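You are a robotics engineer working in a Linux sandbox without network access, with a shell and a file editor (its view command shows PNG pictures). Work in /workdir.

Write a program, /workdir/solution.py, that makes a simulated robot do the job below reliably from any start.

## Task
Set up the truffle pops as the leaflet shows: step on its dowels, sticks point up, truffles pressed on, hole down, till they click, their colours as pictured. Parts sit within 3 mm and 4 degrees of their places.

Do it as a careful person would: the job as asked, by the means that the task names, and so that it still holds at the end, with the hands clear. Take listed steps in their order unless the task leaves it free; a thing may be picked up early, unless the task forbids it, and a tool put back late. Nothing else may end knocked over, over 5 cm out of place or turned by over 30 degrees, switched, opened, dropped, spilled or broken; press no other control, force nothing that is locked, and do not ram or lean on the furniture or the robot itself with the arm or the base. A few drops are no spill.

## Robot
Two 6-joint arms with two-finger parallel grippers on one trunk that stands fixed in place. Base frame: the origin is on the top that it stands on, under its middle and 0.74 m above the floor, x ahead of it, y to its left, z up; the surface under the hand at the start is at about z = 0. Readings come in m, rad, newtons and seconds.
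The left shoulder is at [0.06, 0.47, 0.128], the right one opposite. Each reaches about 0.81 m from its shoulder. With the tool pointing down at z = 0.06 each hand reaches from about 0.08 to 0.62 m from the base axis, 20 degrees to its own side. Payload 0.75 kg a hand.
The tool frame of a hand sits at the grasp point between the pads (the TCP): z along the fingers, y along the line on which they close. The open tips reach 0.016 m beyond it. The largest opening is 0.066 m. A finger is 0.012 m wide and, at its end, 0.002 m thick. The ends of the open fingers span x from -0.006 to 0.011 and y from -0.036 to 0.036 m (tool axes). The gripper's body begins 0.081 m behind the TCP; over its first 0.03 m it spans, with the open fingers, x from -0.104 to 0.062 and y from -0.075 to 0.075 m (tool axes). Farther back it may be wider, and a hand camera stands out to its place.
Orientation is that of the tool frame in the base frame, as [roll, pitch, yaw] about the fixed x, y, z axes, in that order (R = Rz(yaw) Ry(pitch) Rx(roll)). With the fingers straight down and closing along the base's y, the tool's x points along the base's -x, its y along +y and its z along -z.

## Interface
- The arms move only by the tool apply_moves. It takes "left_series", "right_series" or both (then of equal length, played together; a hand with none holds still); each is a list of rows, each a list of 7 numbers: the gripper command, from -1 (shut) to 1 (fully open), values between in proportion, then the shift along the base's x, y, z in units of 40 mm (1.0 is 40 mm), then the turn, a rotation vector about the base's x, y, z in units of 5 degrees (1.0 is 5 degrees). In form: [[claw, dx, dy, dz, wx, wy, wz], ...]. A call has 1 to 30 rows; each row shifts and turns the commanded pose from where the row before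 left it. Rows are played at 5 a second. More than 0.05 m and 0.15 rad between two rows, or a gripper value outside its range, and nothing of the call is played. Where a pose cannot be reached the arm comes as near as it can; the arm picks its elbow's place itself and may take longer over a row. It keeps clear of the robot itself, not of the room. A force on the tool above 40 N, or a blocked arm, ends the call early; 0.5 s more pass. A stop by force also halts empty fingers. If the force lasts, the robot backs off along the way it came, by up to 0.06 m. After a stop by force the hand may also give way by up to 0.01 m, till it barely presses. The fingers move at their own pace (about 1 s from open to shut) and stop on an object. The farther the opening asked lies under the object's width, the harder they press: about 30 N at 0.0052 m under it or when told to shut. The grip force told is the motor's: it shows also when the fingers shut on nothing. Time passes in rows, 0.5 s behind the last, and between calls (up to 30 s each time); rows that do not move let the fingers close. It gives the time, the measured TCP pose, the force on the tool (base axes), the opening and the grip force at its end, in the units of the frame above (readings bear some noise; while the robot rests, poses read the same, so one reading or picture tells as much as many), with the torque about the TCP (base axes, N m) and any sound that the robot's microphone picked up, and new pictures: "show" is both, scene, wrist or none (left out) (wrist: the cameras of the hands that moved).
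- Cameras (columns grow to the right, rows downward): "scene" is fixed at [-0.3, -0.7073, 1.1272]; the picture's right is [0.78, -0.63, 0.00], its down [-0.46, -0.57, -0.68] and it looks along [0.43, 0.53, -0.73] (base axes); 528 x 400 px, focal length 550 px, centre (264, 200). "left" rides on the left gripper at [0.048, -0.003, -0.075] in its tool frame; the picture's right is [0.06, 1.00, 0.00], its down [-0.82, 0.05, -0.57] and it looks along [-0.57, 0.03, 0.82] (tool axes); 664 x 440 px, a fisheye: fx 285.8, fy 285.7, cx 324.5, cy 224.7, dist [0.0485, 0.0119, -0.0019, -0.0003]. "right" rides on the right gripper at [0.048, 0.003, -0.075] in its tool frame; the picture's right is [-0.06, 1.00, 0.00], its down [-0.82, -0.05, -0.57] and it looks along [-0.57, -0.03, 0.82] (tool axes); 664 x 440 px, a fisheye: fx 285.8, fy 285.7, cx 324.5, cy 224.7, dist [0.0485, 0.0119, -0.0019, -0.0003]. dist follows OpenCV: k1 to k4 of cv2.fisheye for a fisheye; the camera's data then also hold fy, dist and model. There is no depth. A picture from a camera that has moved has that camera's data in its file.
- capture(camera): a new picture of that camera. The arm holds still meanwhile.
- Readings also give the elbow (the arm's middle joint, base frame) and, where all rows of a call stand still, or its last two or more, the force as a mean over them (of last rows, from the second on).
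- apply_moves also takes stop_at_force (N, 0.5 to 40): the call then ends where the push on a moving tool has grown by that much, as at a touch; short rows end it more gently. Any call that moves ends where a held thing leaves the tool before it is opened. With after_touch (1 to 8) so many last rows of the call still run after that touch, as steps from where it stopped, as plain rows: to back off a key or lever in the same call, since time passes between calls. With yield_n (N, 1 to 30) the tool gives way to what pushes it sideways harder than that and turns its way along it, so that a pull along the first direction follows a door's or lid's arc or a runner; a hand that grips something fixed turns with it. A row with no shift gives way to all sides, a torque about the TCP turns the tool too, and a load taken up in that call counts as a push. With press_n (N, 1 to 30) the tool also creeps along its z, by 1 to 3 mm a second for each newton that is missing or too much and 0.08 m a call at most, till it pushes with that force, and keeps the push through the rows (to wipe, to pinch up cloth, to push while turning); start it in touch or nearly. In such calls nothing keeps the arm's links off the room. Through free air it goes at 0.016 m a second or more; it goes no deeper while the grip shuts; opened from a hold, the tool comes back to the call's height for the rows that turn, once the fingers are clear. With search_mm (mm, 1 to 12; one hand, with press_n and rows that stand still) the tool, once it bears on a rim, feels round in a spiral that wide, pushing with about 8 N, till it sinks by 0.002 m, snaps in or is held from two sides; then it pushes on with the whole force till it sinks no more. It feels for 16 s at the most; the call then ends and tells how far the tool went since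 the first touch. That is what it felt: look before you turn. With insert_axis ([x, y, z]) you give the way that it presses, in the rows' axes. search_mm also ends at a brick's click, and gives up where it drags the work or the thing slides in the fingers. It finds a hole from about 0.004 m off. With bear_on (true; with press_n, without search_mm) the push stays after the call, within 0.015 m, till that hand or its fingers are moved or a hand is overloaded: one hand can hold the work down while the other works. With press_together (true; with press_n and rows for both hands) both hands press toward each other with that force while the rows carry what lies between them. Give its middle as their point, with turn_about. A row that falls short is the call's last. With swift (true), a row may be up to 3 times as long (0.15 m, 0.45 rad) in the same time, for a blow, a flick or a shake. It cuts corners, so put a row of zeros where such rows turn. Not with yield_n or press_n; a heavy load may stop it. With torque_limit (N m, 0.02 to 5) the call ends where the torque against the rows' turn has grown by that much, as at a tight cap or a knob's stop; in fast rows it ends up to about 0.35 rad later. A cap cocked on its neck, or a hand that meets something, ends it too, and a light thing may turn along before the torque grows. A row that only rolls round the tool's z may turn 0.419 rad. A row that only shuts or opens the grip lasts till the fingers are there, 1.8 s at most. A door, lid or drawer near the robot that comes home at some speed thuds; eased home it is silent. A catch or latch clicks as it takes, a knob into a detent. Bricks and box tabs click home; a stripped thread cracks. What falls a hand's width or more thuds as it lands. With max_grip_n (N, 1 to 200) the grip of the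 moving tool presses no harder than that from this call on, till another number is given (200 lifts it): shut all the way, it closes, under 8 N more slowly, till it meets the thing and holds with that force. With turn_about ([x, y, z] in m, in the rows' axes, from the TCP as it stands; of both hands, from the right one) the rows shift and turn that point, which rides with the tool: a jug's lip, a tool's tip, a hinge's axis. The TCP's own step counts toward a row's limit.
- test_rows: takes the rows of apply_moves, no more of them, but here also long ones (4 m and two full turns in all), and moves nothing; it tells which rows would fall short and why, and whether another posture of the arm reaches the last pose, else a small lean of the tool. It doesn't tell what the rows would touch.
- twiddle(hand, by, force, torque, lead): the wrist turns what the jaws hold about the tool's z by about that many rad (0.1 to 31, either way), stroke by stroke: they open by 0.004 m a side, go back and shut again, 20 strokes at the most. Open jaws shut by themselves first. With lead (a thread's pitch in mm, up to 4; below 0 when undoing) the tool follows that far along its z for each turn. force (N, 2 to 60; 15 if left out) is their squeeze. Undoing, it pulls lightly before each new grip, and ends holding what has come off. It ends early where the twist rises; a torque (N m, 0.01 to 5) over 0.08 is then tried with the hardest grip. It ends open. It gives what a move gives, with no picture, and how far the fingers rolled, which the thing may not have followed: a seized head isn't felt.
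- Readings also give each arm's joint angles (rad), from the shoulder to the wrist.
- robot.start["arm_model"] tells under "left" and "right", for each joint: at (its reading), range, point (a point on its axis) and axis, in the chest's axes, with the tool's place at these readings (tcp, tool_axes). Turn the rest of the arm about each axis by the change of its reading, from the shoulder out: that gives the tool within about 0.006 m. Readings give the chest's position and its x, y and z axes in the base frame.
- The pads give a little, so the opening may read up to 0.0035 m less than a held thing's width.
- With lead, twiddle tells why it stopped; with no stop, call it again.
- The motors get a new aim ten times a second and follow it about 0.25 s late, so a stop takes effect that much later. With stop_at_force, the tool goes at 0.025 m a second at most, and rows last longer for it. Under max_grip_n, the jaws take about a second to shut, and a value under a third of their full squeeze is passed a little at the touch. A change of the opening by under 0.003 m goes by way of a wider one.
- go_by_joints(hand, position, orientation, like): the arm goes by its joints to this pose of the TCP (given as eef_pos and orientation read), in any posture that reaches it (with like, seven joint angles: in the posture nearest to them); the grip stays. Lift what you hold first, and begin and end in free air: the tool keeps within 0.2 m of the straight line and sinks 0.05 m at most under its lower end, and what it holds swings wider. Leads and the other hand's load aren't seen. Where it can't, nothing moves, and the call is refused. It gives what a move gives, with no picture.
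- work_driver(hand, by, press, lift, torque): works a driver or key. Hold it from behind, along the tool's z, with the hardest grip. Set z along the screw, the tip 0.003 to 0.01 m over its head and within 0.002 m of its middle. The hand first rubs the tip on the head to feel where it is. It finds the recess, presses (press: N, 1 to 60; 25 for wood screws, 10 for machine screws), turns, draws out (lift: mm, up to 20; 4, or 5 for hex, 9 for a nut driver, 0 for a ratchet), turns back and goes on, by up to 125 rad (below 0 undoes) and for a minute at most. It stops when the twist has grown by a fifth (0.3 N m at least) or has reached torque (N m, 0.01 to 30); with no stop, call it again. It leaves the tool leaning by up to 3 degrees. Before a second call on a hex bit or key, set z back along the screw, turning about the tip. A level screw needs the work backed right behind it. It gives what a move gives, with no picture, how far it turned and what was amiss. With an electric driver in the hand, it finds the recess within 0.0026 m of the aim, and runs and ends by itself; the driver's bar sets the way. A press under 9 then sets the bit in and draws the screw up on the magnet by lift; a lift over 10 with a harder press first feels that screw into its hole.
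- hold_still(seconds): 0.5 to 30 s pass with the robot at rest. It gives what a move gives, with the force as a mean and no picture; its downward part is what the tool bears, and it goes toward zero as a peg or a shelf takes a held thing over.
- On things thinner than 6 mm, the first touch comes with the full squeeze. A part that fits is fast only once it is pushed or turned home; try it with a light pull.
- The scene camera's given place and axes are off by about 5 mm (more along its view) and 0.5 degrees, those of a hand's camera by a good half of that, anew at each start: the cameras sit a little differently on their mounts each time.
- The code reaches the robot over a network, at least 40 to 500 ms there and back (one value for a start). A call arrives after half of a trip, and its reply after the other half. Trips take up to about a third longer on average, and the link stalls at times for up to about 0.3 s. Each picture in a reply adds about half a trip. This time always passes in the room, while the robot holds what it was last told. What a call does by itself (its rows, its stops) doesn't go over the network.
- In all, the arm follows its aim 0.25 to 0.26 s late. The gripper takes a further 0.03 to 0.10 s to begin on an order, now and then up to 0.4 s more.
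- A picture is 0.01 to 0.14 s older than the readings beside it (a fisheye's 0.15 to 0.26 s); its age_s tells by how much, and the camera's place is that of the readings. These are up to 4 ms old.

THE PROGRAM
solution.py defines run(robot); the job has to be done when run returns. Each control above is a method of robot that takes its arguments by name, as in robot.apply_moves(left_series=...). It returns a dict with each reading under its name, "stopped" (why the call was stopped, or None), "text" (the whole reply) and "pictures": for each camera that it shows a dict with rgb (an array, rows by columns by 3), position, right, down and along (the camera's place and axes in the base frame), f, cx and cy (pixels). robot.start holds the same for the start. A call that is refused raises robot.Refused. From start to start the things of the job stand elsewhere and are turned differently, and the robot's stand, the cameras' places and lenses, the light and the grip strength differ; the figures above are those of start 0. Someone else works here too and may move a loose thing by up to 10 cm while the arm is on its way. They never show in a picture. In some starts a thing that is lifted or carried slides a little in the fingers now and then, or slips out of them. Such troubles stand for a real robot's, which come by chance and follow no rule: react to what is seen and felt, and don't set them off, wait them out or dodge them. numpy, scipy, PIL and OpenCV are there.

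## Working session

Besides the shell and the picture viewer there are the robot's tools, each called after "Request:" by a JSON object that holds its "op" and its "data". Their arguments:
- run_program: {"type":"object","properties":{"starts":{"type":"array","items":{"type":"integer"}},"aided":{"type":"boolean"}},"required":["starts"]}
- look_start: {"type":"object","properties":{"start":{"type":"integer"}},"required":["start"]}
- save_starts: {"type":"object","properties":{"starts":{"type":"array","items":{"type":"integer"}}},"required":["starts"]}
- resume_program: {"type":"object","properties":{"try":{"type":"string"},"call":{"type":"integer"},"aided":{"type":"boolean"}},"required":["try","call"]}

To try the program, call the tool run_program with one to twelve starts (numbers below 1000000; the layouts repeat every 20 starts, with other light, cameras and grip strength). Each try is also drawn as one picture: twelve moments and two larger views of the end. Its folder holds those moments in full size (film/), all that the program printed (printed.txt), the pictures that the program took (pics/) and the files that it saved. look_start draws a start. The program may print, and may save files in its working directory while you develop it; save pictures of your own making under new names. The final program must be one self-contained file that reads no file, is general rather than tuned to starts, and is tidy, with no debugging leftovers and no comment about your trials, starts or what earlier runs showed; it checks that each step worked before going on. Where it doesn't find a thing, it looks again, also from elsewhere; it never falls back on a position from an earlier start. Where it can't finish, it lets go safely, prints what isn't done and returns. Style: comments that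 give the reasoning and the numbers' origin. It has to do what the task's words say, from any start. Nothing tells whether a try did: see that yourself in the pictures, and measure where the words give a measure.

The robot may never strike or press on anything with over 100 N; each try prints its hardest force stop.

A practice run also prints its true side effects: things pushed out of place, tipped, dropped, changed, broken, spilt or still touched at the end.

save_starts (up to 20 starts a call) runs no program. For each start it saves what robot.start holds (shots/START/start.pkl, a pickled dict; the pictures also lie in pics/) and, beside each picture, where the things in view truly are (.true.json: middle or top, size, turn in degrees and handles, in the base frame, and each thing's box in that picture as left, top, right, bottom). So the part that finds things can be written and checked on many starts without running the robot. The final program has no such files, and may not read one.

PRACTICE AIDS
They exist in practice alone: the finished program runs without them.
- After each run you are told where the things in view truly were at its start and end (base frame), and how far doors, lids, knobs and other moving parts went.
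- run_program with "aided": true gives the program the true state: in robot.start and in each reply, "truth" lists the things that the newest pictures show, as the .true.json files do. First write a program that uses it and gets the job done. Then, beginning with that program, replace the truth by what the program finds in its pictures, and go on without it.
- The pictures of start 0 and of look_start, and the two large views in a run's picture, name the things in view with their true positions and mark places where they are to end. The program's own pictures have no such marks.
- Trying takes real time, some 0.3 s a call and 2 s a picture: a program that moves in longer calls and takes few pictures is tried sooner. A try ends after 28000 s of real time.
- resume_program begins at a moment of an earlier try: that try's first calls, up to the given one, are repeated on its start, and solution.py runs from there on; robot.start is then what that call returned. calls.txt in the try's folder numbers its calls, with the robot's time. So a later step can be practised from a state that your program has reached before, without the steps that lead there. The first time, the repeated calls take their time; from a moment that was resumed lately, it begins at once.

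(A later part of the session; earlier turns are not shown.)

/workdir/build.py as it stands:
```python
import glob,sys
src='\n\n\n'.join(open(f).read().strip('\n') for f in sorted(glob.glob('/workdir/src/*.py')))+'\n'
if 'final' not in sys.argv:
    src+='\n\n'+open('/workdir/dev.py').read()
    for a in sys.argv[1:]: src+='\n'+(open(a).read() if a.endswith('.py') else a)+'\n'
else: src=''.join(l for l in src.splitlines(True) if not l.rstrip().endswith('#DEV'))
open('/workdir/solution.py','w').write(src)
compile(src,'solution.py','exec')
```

Request:
{"op": "run_program", "data": {"starts": [119,120,123,126,127,128,129,130,131,132,133,134]}}

```text
start 119: the program ran to its end; ended at 953 s after 393 calls; force stops 0; side effects: none; picture: runs/027_start119/film.png
truly, at the start (base frame, m): pop stand middle [0.212, -0.045, 0.034], turned -122.0 degrees; upper step middle [0.437, -0.042, 0.029], turned -90.0 degrees; pop stick middle [0.355, 0.261, 0.07], turned -90.0 degrees; pop stick middle [0.356, 0.219, 0.07], turned -90.0 degrees; pop stick middle [0.356, 0.177, 0.07], turned -90.0 degrees; pop stick middle [0.356, 0.135, 0.07], turned -90.0 degrees; pop stick middle [0.405, 0.261, 0.07], turned -90.0 degrees; pop stick middle [0.406, 0.219, 0.07], turned -90.0 degrees; pop stick middle [0.406, 0.177, 0.07], turned -90.0 degrees; pop stick middle [0.406, 0.135, 0.07], turned -90.0 degrees; raspberry truffle middle [0.281, -0.355, 0.029], turned -170.0 degrees; cocoa truffle middle [0.28, -0.231, 0.029], turned -127.0 degrees; almond truffle middle [0.498, -0.134, 0.029], turned 119.0 degrees; raspberry truffle middle [0.36, -0.417, 0.033], turned -89.0 degrees; almond truffle middle [0.292, -0.417, 0.029], turned -106.0 degrees;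 raspberry truffle middle [0.479, -0.315, 0.029], turned 106.0 degrees
truly, at the end (base frame, m): pop stand middle [0.212, -0.045, 0.034], turned -122.0 degrees; upper step middle [0.237, -0.06, 0.055], turned -121.0 degrees; pop stick middle [0.196, -0.129, 0.102], turned -87.0 degrees; pop stick middle [0.224, -0.083, 0.102], turned -120.0 degrees; pop stick middle [0.252, -0.036, 0.102], turned -120.0 degrees; pop stick middle [0.28, 0.008, 0.102], turned -109.0 degrees; pop stick middle [0.144, -0.099, 0.072], turned -157.0 degrees; pop stick middle [0.172, -0.051, 0.072], turned -122.0 degrees; pop stick middle [0.203, -0.007, 0.072], turned -106.0 degrees; pop stick middle [0.231, 0.038, 0.072], turned -92.0 degrees; raspberry truffle middle [0.232, 0.037, 0.121], turned 115.0 degrees; cocoa truffle middle [0.205, -0.008, 0.121], turned -159.0 degrees; almond truffle middle [0.282, 0.007, 0.151], turned 131.0 degrees; raspberry truffle middle [0.143, -0.099, 0.121], turned -1.0 degrees; almond truffle middle [0.171, -0.049, 0.121], turned -108.0 degrees; raspberry truffle middle [0.253, -0.035, 0.151], turned 166.0 degrees
The truffle pops are set up.

start 120: the program ran to its end; ended at 1442 s after 515 calls; force stops 0; side effects: none; picture: runs/027_start120/film.png
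truly, at the start (base frame, m): pop stand middle [0.2, 0.093, 0.034], turned -141.0 degrees; upper step middle [0.461, 0.28, 0.029], turned 89.0 degrees; pop stick middle [0.309, 0.363, 0.07], turned -90.0 degrees; pop stick middle [0.309, 0.321, 0.07], turned -90.0 degrees; pop stick middle [0.309, 0.279, 0.07], turned -90.0 degrees; pop stick middle [0.309, 0.237, 0.07], turned -90.0 degrees; pop stick middle [0.359, 0.363, 0.07], turned -90.0 degrees; pop stick middle [0.359, 0.321, 0.07], turned -90.0 degrees; pop stick middle [0.359, 0.279, 0.07], turned -90.0 degrees; pop stick middle [0.359, 0.237, 0.07], turned -90.0 degrees; raspberry truffle middle [0.365, -0.386, 0.015], turned -128.0 degrees; cocoa truffle middle [0.254, -0.232, 0.03], turned -154.0 degrees; almond truffle middle [0.401, -0.022, 0.029], turned 13.0 degrees; raspberry truffle middle [0.395, 0.052, 0.029], turned -178.0 degrees; almond truffle middle [0.445, -0.147, 0.029], turned -86.0 degrees; raspberry truffle middle [0.381, -0.154, 0.033], turned 136.0 degrees
truly, at the end (base frame, m): pop stand middle [0.2, 0.093, 0.034], turned -141.0 degrees; upper step middle [0.218, 0.071, 0.055], turned 39.0 degrees; pop stick middle [0.162, 0.097, 0.072], turned -157.0 degrees; pop stick middle [0.241, 0.086, 0.102], turned -79.0 degrees; pop stick middle [0.118, 0.066, 0.072], turned -141.0 degrees; pop stick middle [0.199, 0.053, 0.102], turned -76.0 degrees; pop stick middle [0.156, 0.018, 0.102], turned -87.0 degrees; raspberry truffle middle [0.118, 0.067, 0.121], turned 167.0 degrees; cocoa truffle middle [0.201, 0.052, 0.151], turned -78.0 degrees; almond truffle middle [0.284, 0.119, 0.151], turned 8.0 degrees; raspberry truffle middle [0.243, 0.085, 0.151], turned 117.0 degrees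; almond truffle middle [0.156, 0.016, 0.151], turned -63.0 degrees; raspberry truffle middle [0.247, 0.163, 0.121], turned -167.0 degrees; cocoa truffle middle [0.207, 0.133, 0.121], turned -118.0 degrees; almond truffle middle [0.164, 0.096, 0.121], turned 110.0 degrees; stick holder middle [0.33, 0.309, 0.028], turned -88.0 degrees
The truffle pops are set up.

start 123: the program ran to its end; ended at 1338 s after 524 calls; force stops 0; side effects: none; picture: runs/027_start123/film.png
truly, at the start (base frame, m): pop stand middle [0.175, 0.106, 0.034], turned -135.0 degrees; upper step middle [0.417, 0.197, 0.029], turned 94.0 degrees; pop stick middle [0.304, 0.413, 0.07], turned -91.0 degrees; pop stick middle [0.304, 0.371, 0.07], turned -91.0 degrees; pop stick middle [0.303, 0.329, 0.07], turned -91.0 degrees; pop stick middle [0.303, 0.287, 0.07], turned -91.0 degrees; pop stick middle [0.354, 0.412, 0.07], turned -91.0 degrees; pop stick middle [0.354, 0.37, 0.07], turned -91.0 degrees; pop stick middle [0.353, 0.328, 0.07], turned -91.0 degrees; pop stick middle [0.353, 0.286, 0.07], turned -91.0 degrees; raspberry truffle middle [0.239, -0.163, 0.029], turned -47.0 degrees; cocoa truffle middle [0.432, -0.217, 0.029], turned 52.0 degrees; almond truffle middle [0.29, -0.346, 0.015], turned -175.0 degrees; raspberry truffle middle [0.407, -0.309, 0.029], turned -153.0 degrees; almond truffle middle [0.213, -0.268, 0.029], turned 20.0 degrees; raspberry truffle middle [0.293, -0.071, 0.033], turned 51.0 degrees
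truly, at the end (base frame, m): pop stand middle [0.175, 0.105, 0.034], turned -135.0 degrees; upper step middle [0.196, 0.085, 0.055], turned 45.0 degrees; pop stick middle [0.217, 0.104, 0.102], turned -74.0 degrees; pop stick middle [0.173, 0.147, 0.072], turned -133.0 degrees; pop stick middle [0.097, 0.069, 0.072], turned -165.0 degrees; pop stick middle [0.137, 0.106, 0.072], turned -151.0 degrees; pop stick middle [0.179, 0.066, 0.102], turned -89.0 degrees; pop stick middle [0.141, 0.027, 0.102], turned -90.0 degrees; raspberry truffle middle [0.214, 0.18, 0.121], turned 9.0 degrees; cocoa truffle middle [0.173, 0.149, 0.121], turned 113.0 degrees; almond truffle middle [0.139, 0.106, 0.121], turned -55.0 degrees; raspberry truffle middle [0.096, 0.069, 0.121], turned -107.0 degrees; almond truffle middle [0.143, 0.027, 0.151], turned 20.0 degrees; raspberry truffle middle [0.219, 0.104, 0.151], turned 95.0 degrees; cocoa truffle middle [0.181, 0.066, 0.151], turned -143.0 degrees; almond truffle middle [0.257, 0.14, 0.151], turned 68.0 degrees
The truffle pops are set up.

start 126: the program ran to its end; ended at 916 s after 376 calls; force stops 0; side effects: none; picture: runs/027_start126/film.png
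truly, at the start (base frame, m): pop stand middle [0.181, -0.02, 0.034], turned 83.0 degrees; upper step middle [0.382, -0.034, 0.029], turned -90.0 degrees; pop stick middle [0.3, 0.269, 0.07], turned -90.0 degrees; pop stick middle [0.301, 0.227, 0.07], turned -90.0 degrees; pop stick middle [0.301, 0.185, 0.07], turned -90.0 degrees; pop stick middle [0.301, 0.143, 0.07], turned -90.0 degrees; pop stick middle [0.35, 0.269, 0.07], turned -90.0 degrees; pop stick middle [0.351, 0.227, 0.07], turned -90.0 degrees; pop stick middle [0.351, 0.185, 0.07], turned -90.0 degrees; pop stick middle [0.351, 0.143, 0.07], turned -90.0 degrees; raspberry truffle middle [0.324, -0.156, 0.029], turned -124.0 degrees; cocoa truffle middle [0.336, -0.346, 0.033], turned -15.0 degrees; almond truffle middle [0.186, -0.258, 0.029], turned 10.0 degrees; raspberry truffle middle [0.372, -0.445, 0.029], turned 95.0 degrees; almond truffle middle [0.421, -0.176, 0.029], turned 9.0 degrees; raspberry truffle middle [0.219, -0.328, 0.029], turned 74.0 degrees
truly, at the end (base frame, m): pop stand middle [0.181, -0.02, 0.034], turned 83.0 degrees; upper step middle [0.152, -0.017, 0.055], turned -97.0 degrees; pop stick middle [0.141, -0.097, 0.102], turned -82.0 degrees; pop stick middle [0.149, -0.042, 0.102], turned -126.0 degrees; pop stick middle [0.162, 0.065, 0.102], turned -97.0 degrees; pop stick middle [0.202, -0.103, 0.072], turned -142.0 degrees; pop stick middle [0.208, -0.049, 0.072], turned -127.0 degrees; pop stick middle [0.211, 0.004, 0.072], turned -111.0 degrees; raspberry truffle middle [0.148, -0.04, 0.151], turned -131.0 degrees; cocoa truffle middle [0.208, -0.047, 0.121], turned 70.0 degrees; almond truffle middle [0.209, 0.004, 0.121], turned 5.0 degrees; raspberry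 truffle middle [0.203, -0.101, 0.121], turned 132.0 degrees; almond truffle middle [0.162, 0.067, 0.151], turned 19.0 degrees; raspberry truffle middle [0.216, 0.055, 0.121], turned 85.0 degrees; cocoa truffle middle [0.158, 0.007, 0.151], turned 121.0 degrees; almond truffle middle [0.139, -0.097, 0.151], turned -62.0 degrees
The truffle pops are set up.

start 127: the program ran to its end; ended at 1283 s after 461 calls; force stops 0; side effects: none; picture: runs/027_start127/film.png
truly, at the start (base frame, m): pop stand middle [0.188, -0.163, 0.034], turned 86.0 degrees; upper step middle [0.389, -0.04, 0.029], turned -90.0 degrees; pop stick middle [0.309, 0.263, 0.07], turned -90.0 degrees; pop stick middle [0.309, 0.221, 0.07], turned -90.0 degrees; pop stick middle [0.309, 0.179, 0.07], turned -90.0 degrees; pop stick middle [0.309, 0.137, 0.07], turned -90.0 degrees; pop stick middle [0.359, 0.263, 0.07], turned -90.0 degrees; pop stick middle [0.359, 0.221, 0.07], turned -90.0 degrees; pop stick middle [0.359, 0.179, 0.07], turned -90.0 degrees; pop stick middle [0.359, 0.137, 0.07], turned -90.0 degrees; raspberry truffle middle [0.302, -0.09, 0.029], turned -69.0 degrees; cocoa truffle middle [0.381, -0.354, 0.033], turned 13.0 degrees; almond truffle middle [0.318, -0.143, 0.029], turned -89.0 degrees; raspberry truffle middle [0.459, -0.089, 0.029], turned -127.0 degrees; almond truffle middle [0.445, -0.309, 0.029], turned 18.0 degrees; raspberry truffle middle [0.428, -0.413, 0.029], turned -145.0 degrees
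truly, at the end (base frame, m): pop stand middle [0.188, -0.163, 0.034], turned 86.0 degrees; upper step middle [0.159, -0.161, 0.055], turned -94.0 degrees; pop stick middle [0.155, -0.243, 0.102], turned 26.0 degrees; pop stick middle [0.162, -0.133, 0.102], turned -94.0 degrees; pop stick middle [0.163, -0.08, 0.102], turned -126.0 degrees; pop stick middle [0.157, -0.186, 0.102], turned -172.0 degrees; pop stick middle [0.214, -0.19, 0.072], turned -153.0 degrees; pop stick middle [0.217, -0.137, 0.072], turned -124.0 degrees; pop stick middle [0.221, -0.084, 0.072], turned -125.0 degrees; pop stick middle [0.212, -0.247, 0.072], turned -19.0 degrees; raspberry truffle middle [0.156, -0.184, 0.151], turned -31.0 degrees; cocoa truffle middle [0.164, -0.131, 0.151], turned 84.0 degrees; almond truffle middle [0.161, -0.079, 0.151], turned -96.0 degrees; raspberry truffle middle [0.219, -0.083, 0.121], turned 4.0 degrees; almond truffle middle [0.156, -0.245, 0.151], turned -78.0 degrees; raspberry truffle middle [0.213, -0.249, 0.121], turned -14.0 degrees
The truffle pops are set up.

start 128: the program ran to its end; ended at 1181 s after 491 calls; force stops 0; side effects: none; picture: runs/027_start128/film.png
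truly, at the start (base frame, m): pop stand middle [0.182, 0.135, 0.034], turned 107.0 degrees; upper step middle [0.389, 0.01, 0.029], turned -90.0 degrees; pop stick middle [0.309, 0.313, 0.07], turned -90.0 degrees; pop stick middle [0.309, 0.271, 0.07], turned -90.0 degrees; pop stick middle [0.309, 0.229, 0.07], turned -90.0 degrees; pop stick middle [0.309, 0.187, 0.07], turned -90.0 degrees; pop stick middle [0.359, 0.313, 0.07], turned -90.0 degrees; pop stick middle [0.359, 0.271, 0.07], turned -90.0 degrees; pop stick middle [0.359, 0.229, 0.07], turned -90.0 degrees; pop stick middle [0.359, 0.187, 0.07], turned -90.0 degrees; raspberry truffle middle [0.425, -0.223, 0.029], turned 41.0 degrees; cocoa truffle middle [0.322, -0.118, 0.03], turned 36.0 degrees; almond truffle middle [0.182, -0.117, 0.029], turned -83.0 degrees; raspberry truffle middle [0.332, 0.104, 0.029], turned 128.0 degrees; almond truffle middle [0.341, -0.438, 0.015], turned 110.0 degrees; raspberry truffle middle [0.239, -0.075, 0.029], turned 119.0 degrees
truly, at the end (base frame, m): pop stand middle [0.182, 0.135, 0.034], turned 107.0 degrees; upper step middle [0.154, 0.127, 0.055], turned -73.0 degrees; pop stick middle [0.216, 0.118, 0.072], turned -137.0 degrees; pop stick middle [0.144, 0.152, 0.102], turned -108.0 degrees; pop stick middle [0.129, 0.205, 0.102], turned 122.0 degrees; pop stick middle [0.235, 0.066, 0.072], turned -115.0 degrees; pop stick middle [0.2, 0.169, 0.072], turned -107.0 degrees; pop stick middle [0.16, 0.1, 0.102], turned -90.0 degrees; pop stick middle [0.175, 0.049, 0.102], turned -85.0 degrees; raspberry truffle middle [0.237, 0.065, 0.122], turned -49.0 degrees; cocoa truffle middle [0.141, 0.153, 0.151], turned -101.0 degrees; almond truffle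 middle [0.127, 0.207, 0.151], turned 14.0 degrees; raspberry truffle middle [0.158, 0.099, 0.151], turned 108.0 degrees; almond truffle middle [0.197, 0.17, 0.121], turned -54.0 degrees; raspberry truffle middle [0.182, 0.219, 0.121], turned 31.0 degrees; cocoa truffle middle [0.213, 0.119, 0.121], turned -139.0 degrees
The truffle pops are set up.

start 129: the program ran to its end; ended at 1420 s after 587 calls; force stops 0; side effects: none; picture: runs/027_start129/film.png
truly, at the start (base frame, m): pop stand middle [0.239, 0.063, 0.034], turned -175.0 degrees; upper step middle [0.389, 0.11, 0.029], turned -90.0 degrees; pop stick middle [0.309, 0.413, 0.07], turned -90.0 degrees; pop stick middle [0.309, 0.371, 0.07], turned -90.0 degrees; pop stick middle [0.309, 0.329, 0.07], turned -90.0 degrees; pop stick middle [0.309, 0.287, 0.07], turned -90.0 degrees; pop stick middle [0.359, 0.413, 0.07], turned -90.0 degrees; pop stick middle [0.359, 0.371, 0.07], turned -90.0 degrees; pop stick middle [0.359, 0.329, 0.07], turned -90.0 degrees; pop stick middle [0.359, 0.287, 0.07], turned -90.0 degrees; raspberry truffle middle [0.28, -0.302, 0.029], turned 59.0 degrees; cocoa truffle middle [0.194, -0.154, 0.029], turned 123.0 degrees; almond truffle middle [0.21, -0.236, 0.029], turned -41.0 degrees; raspberry truffle middle [0.289, -0.215, 0.033], turned 143.0 degrees; almond truffle middle [0.231, -0.052, 0.029], turned -168.0 degrees; raspberry truffle middle [0.438, -0.116, 0.029], turned 161.0 degrees
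truly, at the end (base frame, m): pop stand middle [0.239, 0.063, 0.034], turned -175.0 degrees; upper step middle [0.241, 0.034, 0.055], turned 5.0 degrees; pop stick middle [0.162, 0.028, 0.102], turned -145.0 degrees; pop stick middle [0.213, 0.032, 0.102], turned -85.0 degrees; pop stick middle [0.316, 0.099, 0.072], turned -88.0 degrees; pop stick middle [0.265, 0.095, 0.072], turned -117.0 degrees; pop stick middle [0.156, 0.084, 0.072], turned -156.0 degrees; pop stick middle [0.21, 0.088, 0.072], turned -85.0 degrees; pop stick middle [0.268, 0.038, 0.102], turned -83.0 degrees; pop stick middle [0.322, 0.043, 0.102], turned -68.0 degrees; raspberry truffle middle [0.157, 0.082, 0.121], turned 12.0 degrees; cocoa truffle middle [0.211, 0.032, 0.151], turned 99.0 degrees; almond truffle middle [0.21, 0.086, 0.121], turned -6.0 degrees; raspberry truffle middle [0.313, 0.099, 0.121], turned -152.0 degrees; almond truffle middle [0.165, 0.028, 0.151], turned 168.0 degrees; raspberry truffle middle [0.267, 0.04, 0.151], turned -164.0 degrees
Setback: the truffle doesn't go down its stick.
The truffle pops are set up.

start 130: the program ran to its end; ended at 1414 s after 477 calls; force stops 0; side effects: none; picture: runs/027_start130/film.png
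truly, at the start (base frame, m): pop stand middle [0.228, -0.041, 0.033], turned -1.0 degrees; upper step middle [0.435, 0.018, 0.029], turned -90.0 degrees; pop stick middle [0.356, 0.321, 0.07], turned -90.0 degrees; pop stick middle [0.356, 0.279, 0.07], turned -90.0 degrees; pop stick middle [0.355, 0.237, 0.07], turned -90.0 degrees; pop stick middle [0.355, 0.195, 0.07], turned -90.0 degrees; pop stick middle [0.406, 0.321, 0.07], turned -90.0 degrees; pop stick middle [0.406, 0.279, 0.07], turned -90.0 degrees; pop stick middle [0.405, 0.237, 0.07], turned -90.0 degrees; pop stick middle [0.405, 0.195, 0.07], turned -90.0 degrees; raspberry truffle middle [0.229, 0.15, 0.029], turned -41.0 degrees; cocoa truffle middle [0.391, -0.264, 0.033], turned 61.0 degrees; almond truffle middle [0.325, -0.431, 0.015], turned -21.0 degrees; raspberry truffle middle [0.492, -0.392, 0.029], turned 4.0 degrees; almond truffle middle [0.286, -0.311, 0.029], turned -7.0 degrees; raspberry truffle middle [0.373, -0.431, 0.015], turned 141.0 degrees
truly, at the end (base frame, m): pop stand middle [0.229, -0.042, 0.033], turned 0.0 degrees; upper step middle [0.229, -0.013, 0.054], turned 0.0 degrees; pop stick middle [0.307, -0.014, 0.102], turned -90.0 degrees; pop stick middle [0.253, -0.013, 0.101], turned -121.0 degrees; pop stick middle [0.199, -0.013, 0.1], turned -105.0 degrees; pop stick middle [0.145, -0.012, 0.099], turned -125.0 degrees; pop stick middle [0.308, -0.071, 0.072], turned -91.0 degrees; pop stick middle [0.254, -0.07, 0.071], turned -90.0 degrees; pop stick middle [0.2, -0.07, 0.07], turned -134.0 degrees; pop stick middle [0.146, -0.07, 0.069], turned -150.0 degrees; raspberry truffle middle [0.196, -0.013, 0.15], turned -130.0 degrees; cocoa truffle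 middle [0.197, -0.069, 0.12], turned 78.0 degrees; almond truffle middle [0.252, -0.068, 0.121], turned -21.0 degrees; raspberry truffle middle [0.305, -0.071, 0.121], turned 51.0 degrees; almond truffle middle [0.142, -0.012, 0.149], turned 7.0 degrees; raspberry truffle middle [0.144, -0.068, 0.119], turned 51.0 degrees
The truffle pops are set up.

start 131: the program ran to its end; ended at 954 s after 397 calls; force stops 0; side effects: none; picture: runs/027_start131/film.png
truly, at the start (base frame, m): pop stand middle [0.299, 0.072, 0.034], turned -90.0 degrees; upper step middle [0.439, 0.072, 0.029], turned -90.0 degrees; pop stick middle [0.359, 0.375, 0.07], turned -90.0 degrees; pop stick middle [0.359, 0.333, 0.07], turned -90.0 degrees; pop stick middle [0.359, 0.291, 0.07], turned -90.0 degrees; pop stick middle [0.359, 0.249, 0.07], turned -90.0 degrees; pop stick middle [0.409, 0.375, 0.07], turned -90.0 degrees; pop stick middle [0.409, 0.333, 0.07], turned -90.0 degrees; pop stick middle [0.409, 0.291, 0.07], turned -90.0 degrees; pop stick middle [0.409, 0.249, 0.07], turned -90.0 degrees; raspberry truffle middle [0.485, -0.222, 0.029], turned 96.0 degrees; cocoa truffle middle [0.486, -0.081, 0.029], turned -105.0 degrees; almond truffle middle [0.36, -0.225, 0.033], turned -134.0 degrees; raspberry truffle middle [0.493, 0.027, 0.029], turned -89.0 degrees; almond truffle middle [0.473, -0.34, 0.029], turned -96.0 degrees; raspberry truffle middle [0.214, 0.029, 0.029], turned 89.0 degrees
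truly, at the end (base frame, m): pop stand middle [0.299, 0.072, 0.034], turned -90.0 degrees; upper step middle [0.328, 0.072, 0.055], turned -90.0 degrees; pop stick middle [0.329, -0.01, 0.102], turned -90.0 degrees; pop stick middle [0.329, 0.044, 0.102], turned -90.0 degrees; pop stick middle [0.326, 0.099, 0.102], turned -89.0 degrees; pop stick middle [0.33, 0.153, 0.102], turned -106.0 degrees; pop stick middle [0.272, 0.153, 0.072], turned -89.0 degrees; pop stick middle [0.27, 0.097, 0.072], turned -60.0 degrees; pop stick middle [0.27, 0.047, 0.072], turned -89.0 degrees; pop stick middle [0.271, -0.009, 0.072], turned -91.0 degrees; raspberry truffle middle [0.273, -0.01, 0.121], turned 123.0 degrees; cocoa truffle middle [0.331, 0.042, 0.151], turned -76.0 degrees; almond truffle middle [0.332, 0.153, 0.151], turned -120.0 degrees; raspberry truffle middle [0.274, 0.153, 0.121], turned -88.0 degrees; almond truffle middle [0.33, -0.012, 0.151], turned -37.0 degrees; raspberry truffle middle [0.324, 0.099, 0.151], turned 30.0 degrees
The truffle pops are set up.

start 132: the program ran to its end; ended at 1005 s after 384 calls; force stops 0; side effects: none; picture: runs/027_start132/film.png
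truly, at the start (base frame, m): pop stand middle [0.218, -0.004, 0.034], turned 65.0 degrees; upper step middle [0.377, -0.009, 0.029], turned -106.0 degrees; pop stick middle [0.347, 0.27, 0.07], turned -90.0 degrees; pop stick middle [0.347, 0.228, 0.07], turned -90.0 degrees; pop stick middle [0.347, 0.186, 0.07], turned -90.0 degrees; pop stick middle [0.347, 0.144, 0.07], turned -90.0 degrees; pop stick middle [0.397, 0.27, 0.07], turned -90.0 degrees; pop stick middle [0.397, 0.228, 0.07], turned -90.0 degrees; pop stick middle [0.397, 0.186, 0.07], turned -90.0 degrees; pop stick middle [0.397, 0.144, 0.07], turned -90.0 degrees; raspberry truffle middle [0.471, -0.329, 0.029], turned -171.0 degrees; cocoa truffle middle [0.203, -0.181, 0.029], turned 69.0 degrees; almond truffle middle [0.332, -0.348, 0.033], turned 159.0 degrees; raspberry truffle middle [0.232, -0.261, 0.029], turned 27.0 degrees; almond truffle middle [0.439, -0.476, 0.015], turned 178.0 degrees; raspberry truffle middle [0.342, -0.488, 0.015], turned 113.0 degrees
truly, at the end (base frame, m): pop stand middle [0.217, -0.004, 0.034], turned 66.0 degrees; upper step middle [0.189, 0.008, 0.054], turned -114.0 degrees; pop stick middle [0.151, -0.065, 0.099], turned -134.0 degrees; pop stick middle [0.173, -0.016, 0.1], turned -112.0 degrees; pop stick middle [0.196, 0.033, 0.101], turned -105.0 degrees; pop stick middle [0.218, 0.082, 0.102], turned -108.0 degrees; pop stick middle [0.205, -0.089, 0.072], turned -167.0 degrees; pop stick middle [0.228, -0.04, 0.073], turned -139.0 degrees; pop stick middle [0.25, 0.009, 0.074], turned -128.0 degrees; pop stick middle [0.272, 0.058, 0.075], turned -86.0 degrees; raspberry truffle middle [0.267, 0.057, 0.125], turned -43.0 degrees; cocoa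 truffle middle [0.222, -0.04, 0.122], turned 154.0 degrees; almond truffle middle [0.213, 0.082, 0.152], turned -99.0 degrees; raspberry truffle middle [0.168, -0.016, 0.15], turned 65.0 degrees; almond truffle middle [0.245, 0.01, 0.123], turned 3.0 degrees; raspberry truffle middle [0.2, -0.089, 0.121], turned -75.0 degrees
The truffle pops are set up.

start 133: the program ran to its end; ended at 1234 s after 509 calls; force stops 0; side effects: none; picture: runs/027_start133/film.png
truly, at the start (base frame, m): pop stand middle [0.21, 0.04, 0.033], turned 136.0 degrees; upper step middle [0.464, 0.047, 0.029], turned -115.0 degrees; pop stick middle [0.357, 0.356, 0.07], turned -90.0 degrees; pop stick middle [0.357, 0.314, 0.07], turned -90.0 degrees; pop stick middle [0.357, 0.272, 0.07], turned -90.0 degrees; pop stick middle [0.357, 0.23, 0.07], turned -90.0 degrees; pop stick middle [0.407, 0.356, 0.07], turned -90.0 degrees; pop stick middle [0.407, 0.314, 0.07], turned -90.0 degrees; pop stick middle [0.407, 0.272, 0.07], turned -90.0 degrees; pop stick middle [0.407, 0.23, 0.07], turned -90.0 degrees; raspberry truffle middle [0.356, -0.217, 0.033], turned -58.0 degrees; cocoa truffle middle [0.259, -0.289, 0.029], turned 164.0 degrees; almond truffle middle [0.492, -0.264, 0.029], turned 17.0 degrees; raspberry truffle middle [0.299, -0.128, 0.029], turned -107.0 degrees; almond truffle middle [0.437, -0.272, 0.033], turned -54.0 degrees; raspberry truffle middle [0.498, -0.176, 0.029], turned 112.0 degrees
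truly, at the end (base frame, m): pop stand middle [0.21, 0.04, 0.033], turned 136.0 degrees; upper step middle [0.189, 0.019, 0.053], turned -44.0 degrees; pop stick middle [0.244, -0.036, 0.102], turned -88.0 degrees; pop stick middle [0.205, 0.001, 0.101], turned -107.0 degrees; pop stick middle [0.166, 0.039, 0.1], turned -102.0 degrees; pop stick middle [0.127, 0.076, 0.098], turned -126.0 degrees; pop stick middle [0.207, 0.08, 0.071], turned -75.0 degrees; pop stick middle [0.246, 0.043, 0.072], turned -100.0 degrees; pop stick middle [0.286, 0.004, 0.073], turned -76.0 degrees; raspberry truffle middle [0.282, 0.003, 0.123], turned -71.0 degrees; cocoa truffle middle [0.163, 0.04, 0.149], turned -179.0 degrees; almond truffle middle [0.124, 0.077, 0.148], turned 100.0 degrees; raspberry truffle middle [0.202, 0.002, 0.15], turned -1.0 degrees; almond truffle middle [0.241, -0.035, 0.151], turned 53.0 degrees; raspberry truffle middle [0.165, 0.119, 0.119], turned 52.0 degrees; cocoa truffle middle [0.242, 0.044, 0.121], turned -24.0 degrees
Setback: the cocoa truffle isn't where it was.
The truffle pops are set up.

start 134: the program ran to its end; ended at 966 s after 402 calls; force stops 0; side effects: none; picture: runs/027_start134/film.png
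truly, at the start (base frame, m): pop stand middle [0.289, -0.031, 0.034], turned -89.0 degrees; upper step middle [0.429, -0.028, 0.029], turned -89.0 degrees; pop stick middle [0.343, 0.273, 0.07], turned -89.0 degrees; pop stick middle [0.344, 0.231, 0.07], turned -89.0 degrees; pop stick middle [0.345, 0.189, 0.07], turned -89.0 degrees; pop stick middle [0.346, 0.147, 0.07], turned -89.0 degrees; pop stick middle [0.393, 0.274, 0.07], turned -89.0 degrees; pop stick middle [0.394, 0.232, 0.07], turned -89.0 degrees; pop stick middle [0.395, 0.19, 0.07], turned -89.0 degrees; pop stick middle [0.396, 0.148, 0.07], turned -89.0 degrees; raspberry truffle middle [0.413, -0.359, 0.033], turned 112.0 degrees; cocoa truffle middle [0.483, -0.197, 0.029], turned 74.0 degrees; almond truffle middle [0.462, -0.475, 0.015], turned -107.0 degrees; raspberry truffle middle [0.273, -0.407, 0.029], turned 174.0 degrees; almond truffle middle [0.485, -0.011, 0.029], turned -158.0 degrees; raspberry truffle middle [0.387, -0.487, 0.015], turned -122.0 degrees
truly, at the end (base frame, m): pop stand middle [0.289, -0.031, 0.034], turned -89.0 degrees; upper step middle [0.318, -0.031, 0.055], turned -89.0 degrees; pop stick middle [0.318, -0.111, 0.102], turned -90.0 degrees; pop stick middle [0.32, -0.058, 0.102], turned -119.0 degrees; pop stick middle [0.319, -0.004, 0.102], turned -105.0 degrees; pop stick middle [0.316, 0.052, 0.102], turned -103.0 degrees; pop stick middle [0.262, -0.111, 0.072], turned -134.0 degrees; pop stick middle [0.261, -0.057, 0.072], turned -119.0 degrees; pop stick middle [0.261, -0.005, 0.072], turned -103.0 degrees; pop stick middle [0.26, 0.05, 0.072], turned -59.0 degrees; raspberry truffle middle [0.321, -0.003, 0.151], turned 158.0 degrees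; cocoa truffle middle [0.322, -0.058, 0.151], turned 104.0 degrees; almond truffle middle [0.261, -0.055, 0.121], turned 13.0 degrees; raspberry truffle middle [0.261, 0.052, 0.121], turned 130.0 degrees; almond truffle middle [0.317, 0.054, 0.151], turned -111.0 degrees; raspberry truffle middle [0.262, -0.11, 0.121], turned -45.0 degrees
The truffle pops are set up.
```

```bash
cd /workdir; ls runs/027_start132/film | tail -4; cat mont.py; cat > ends.py <<'E'
import sys,glob,cv2,numpy as np
ims=[]
for d in sorted(glob.glob(f'runs/{sys.argv[1]}_*')):
    im=cv2.imread(d+'/film.png');print(im.shape);break
E
python3 ends.py 027
```

```text
08_655s.png
09_772s.png
10_903s.png
11_1005s.png
import sys,cv2,numpy as np,os
def mont(ims,cols,out,scale=1,labels=None):
    o=[]
    for i,im in enumerate(ims):
        if isinstance(im,str):
            l=os.path.basename(im); im=cv2.imread(im)
        else: l=''
        if labels: l=str(labels[i])
        im=cv2.resize(im,None,fx=scale,fy=scale,interpolation=cv2.INTER_CUBIC if scale>1 else cv2.INTER_AREA) if scale!=1 else im.copy()
        cv2.putText(im,l,(4,14),0,0.45,(0,255,255),1); o.append(im)
    h=max(i.shape[0] for i in o);w=max(i.shape[1] for i in o)
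    o=[cv2.copyMakeBorder(i,0,h-i.shape[0],0,w-i.shape[1],0) for i in o]
    while len(o)%cols:o.append(o[0]*0)
    cv2.imwrite(out,np.vstack([np.hstack(o[i:i+cols]) for i in range(0,len(o),cols)]))
if __name__=='__main__':
    mont(sys.argv[3:],int(sys.argv[1]),'/workdir/v/m.png',float(sys.argv[2]))
(1000, 1280, 3)
```

View /workdir/runs/027_start132/film.png

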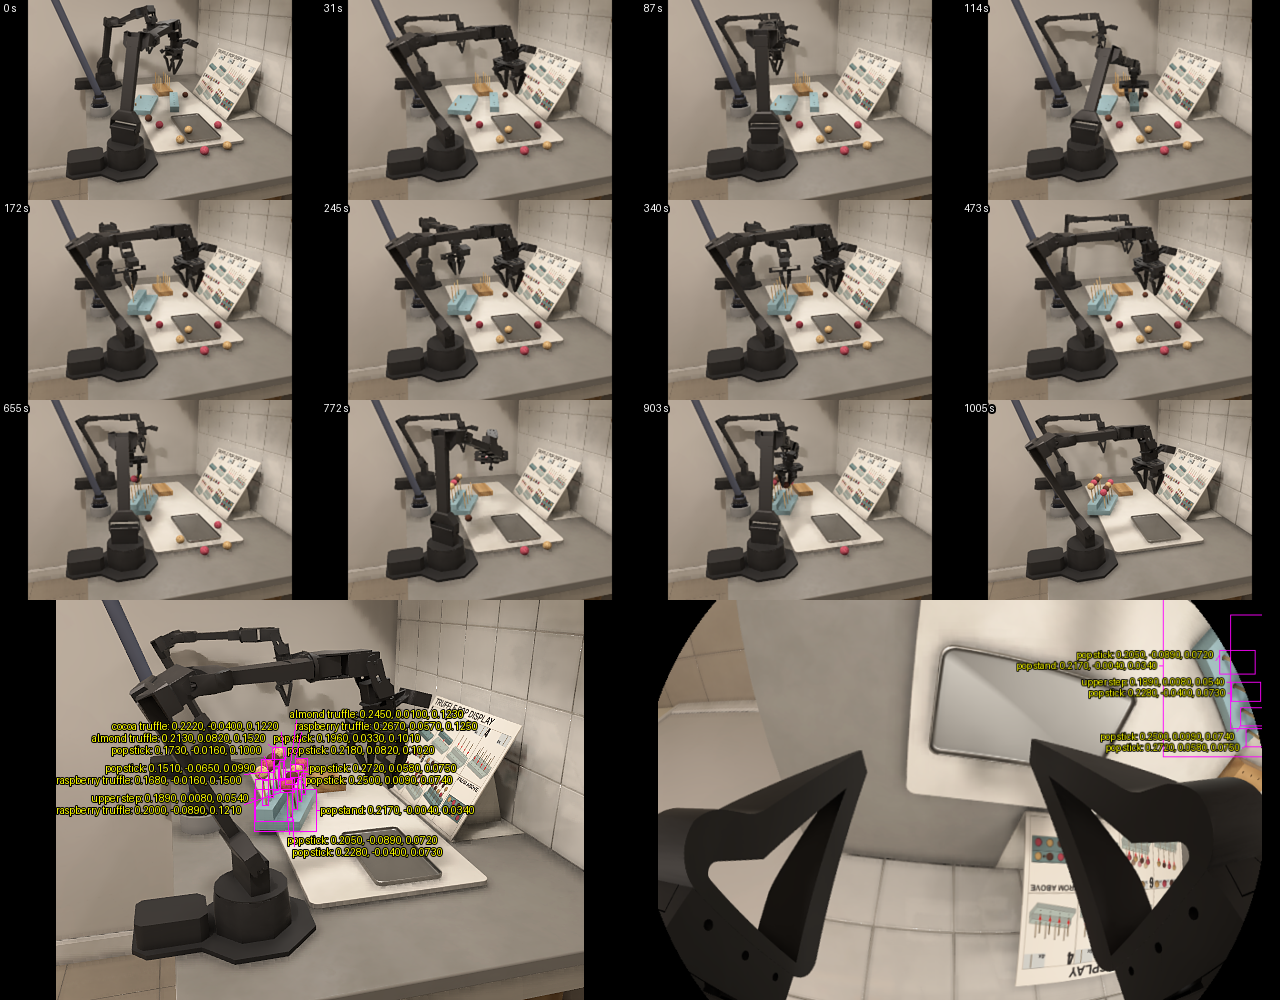

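```bash
cd /workdir && python3 build.py final && awk 'length>120' solution.py; grep -n -i -E "DEV|say\(|note\(|truth|open\(|pickle|trial|layout|earlier run|start [0-9]" solution.py; wc -l solution.py; grep -c "heard: snap" runs/027_*/log.txt; cp solution.py final_028.py; md5sum solution.py
```

```text
2347 solution.py
runs/027_start119/log.txt:8
runs/027_start120/log.txt:8
runs/027_start123/log.txt:8
runs/027_start126/log.txt:8
runs/027_start127/log.txt:8
runs/027_start128/log.txt:8
runs/027_start129/log.txt:8
runs/027_start130/log.txt:8
runs/027_start131/log.txt:8
runs/027_start132/log.txt:8
runs/027_start133/log.txt:8
runs/027_start134/log.txt:8
473f9c22bcfeafa68d50e733775d06d2  solution.py
```

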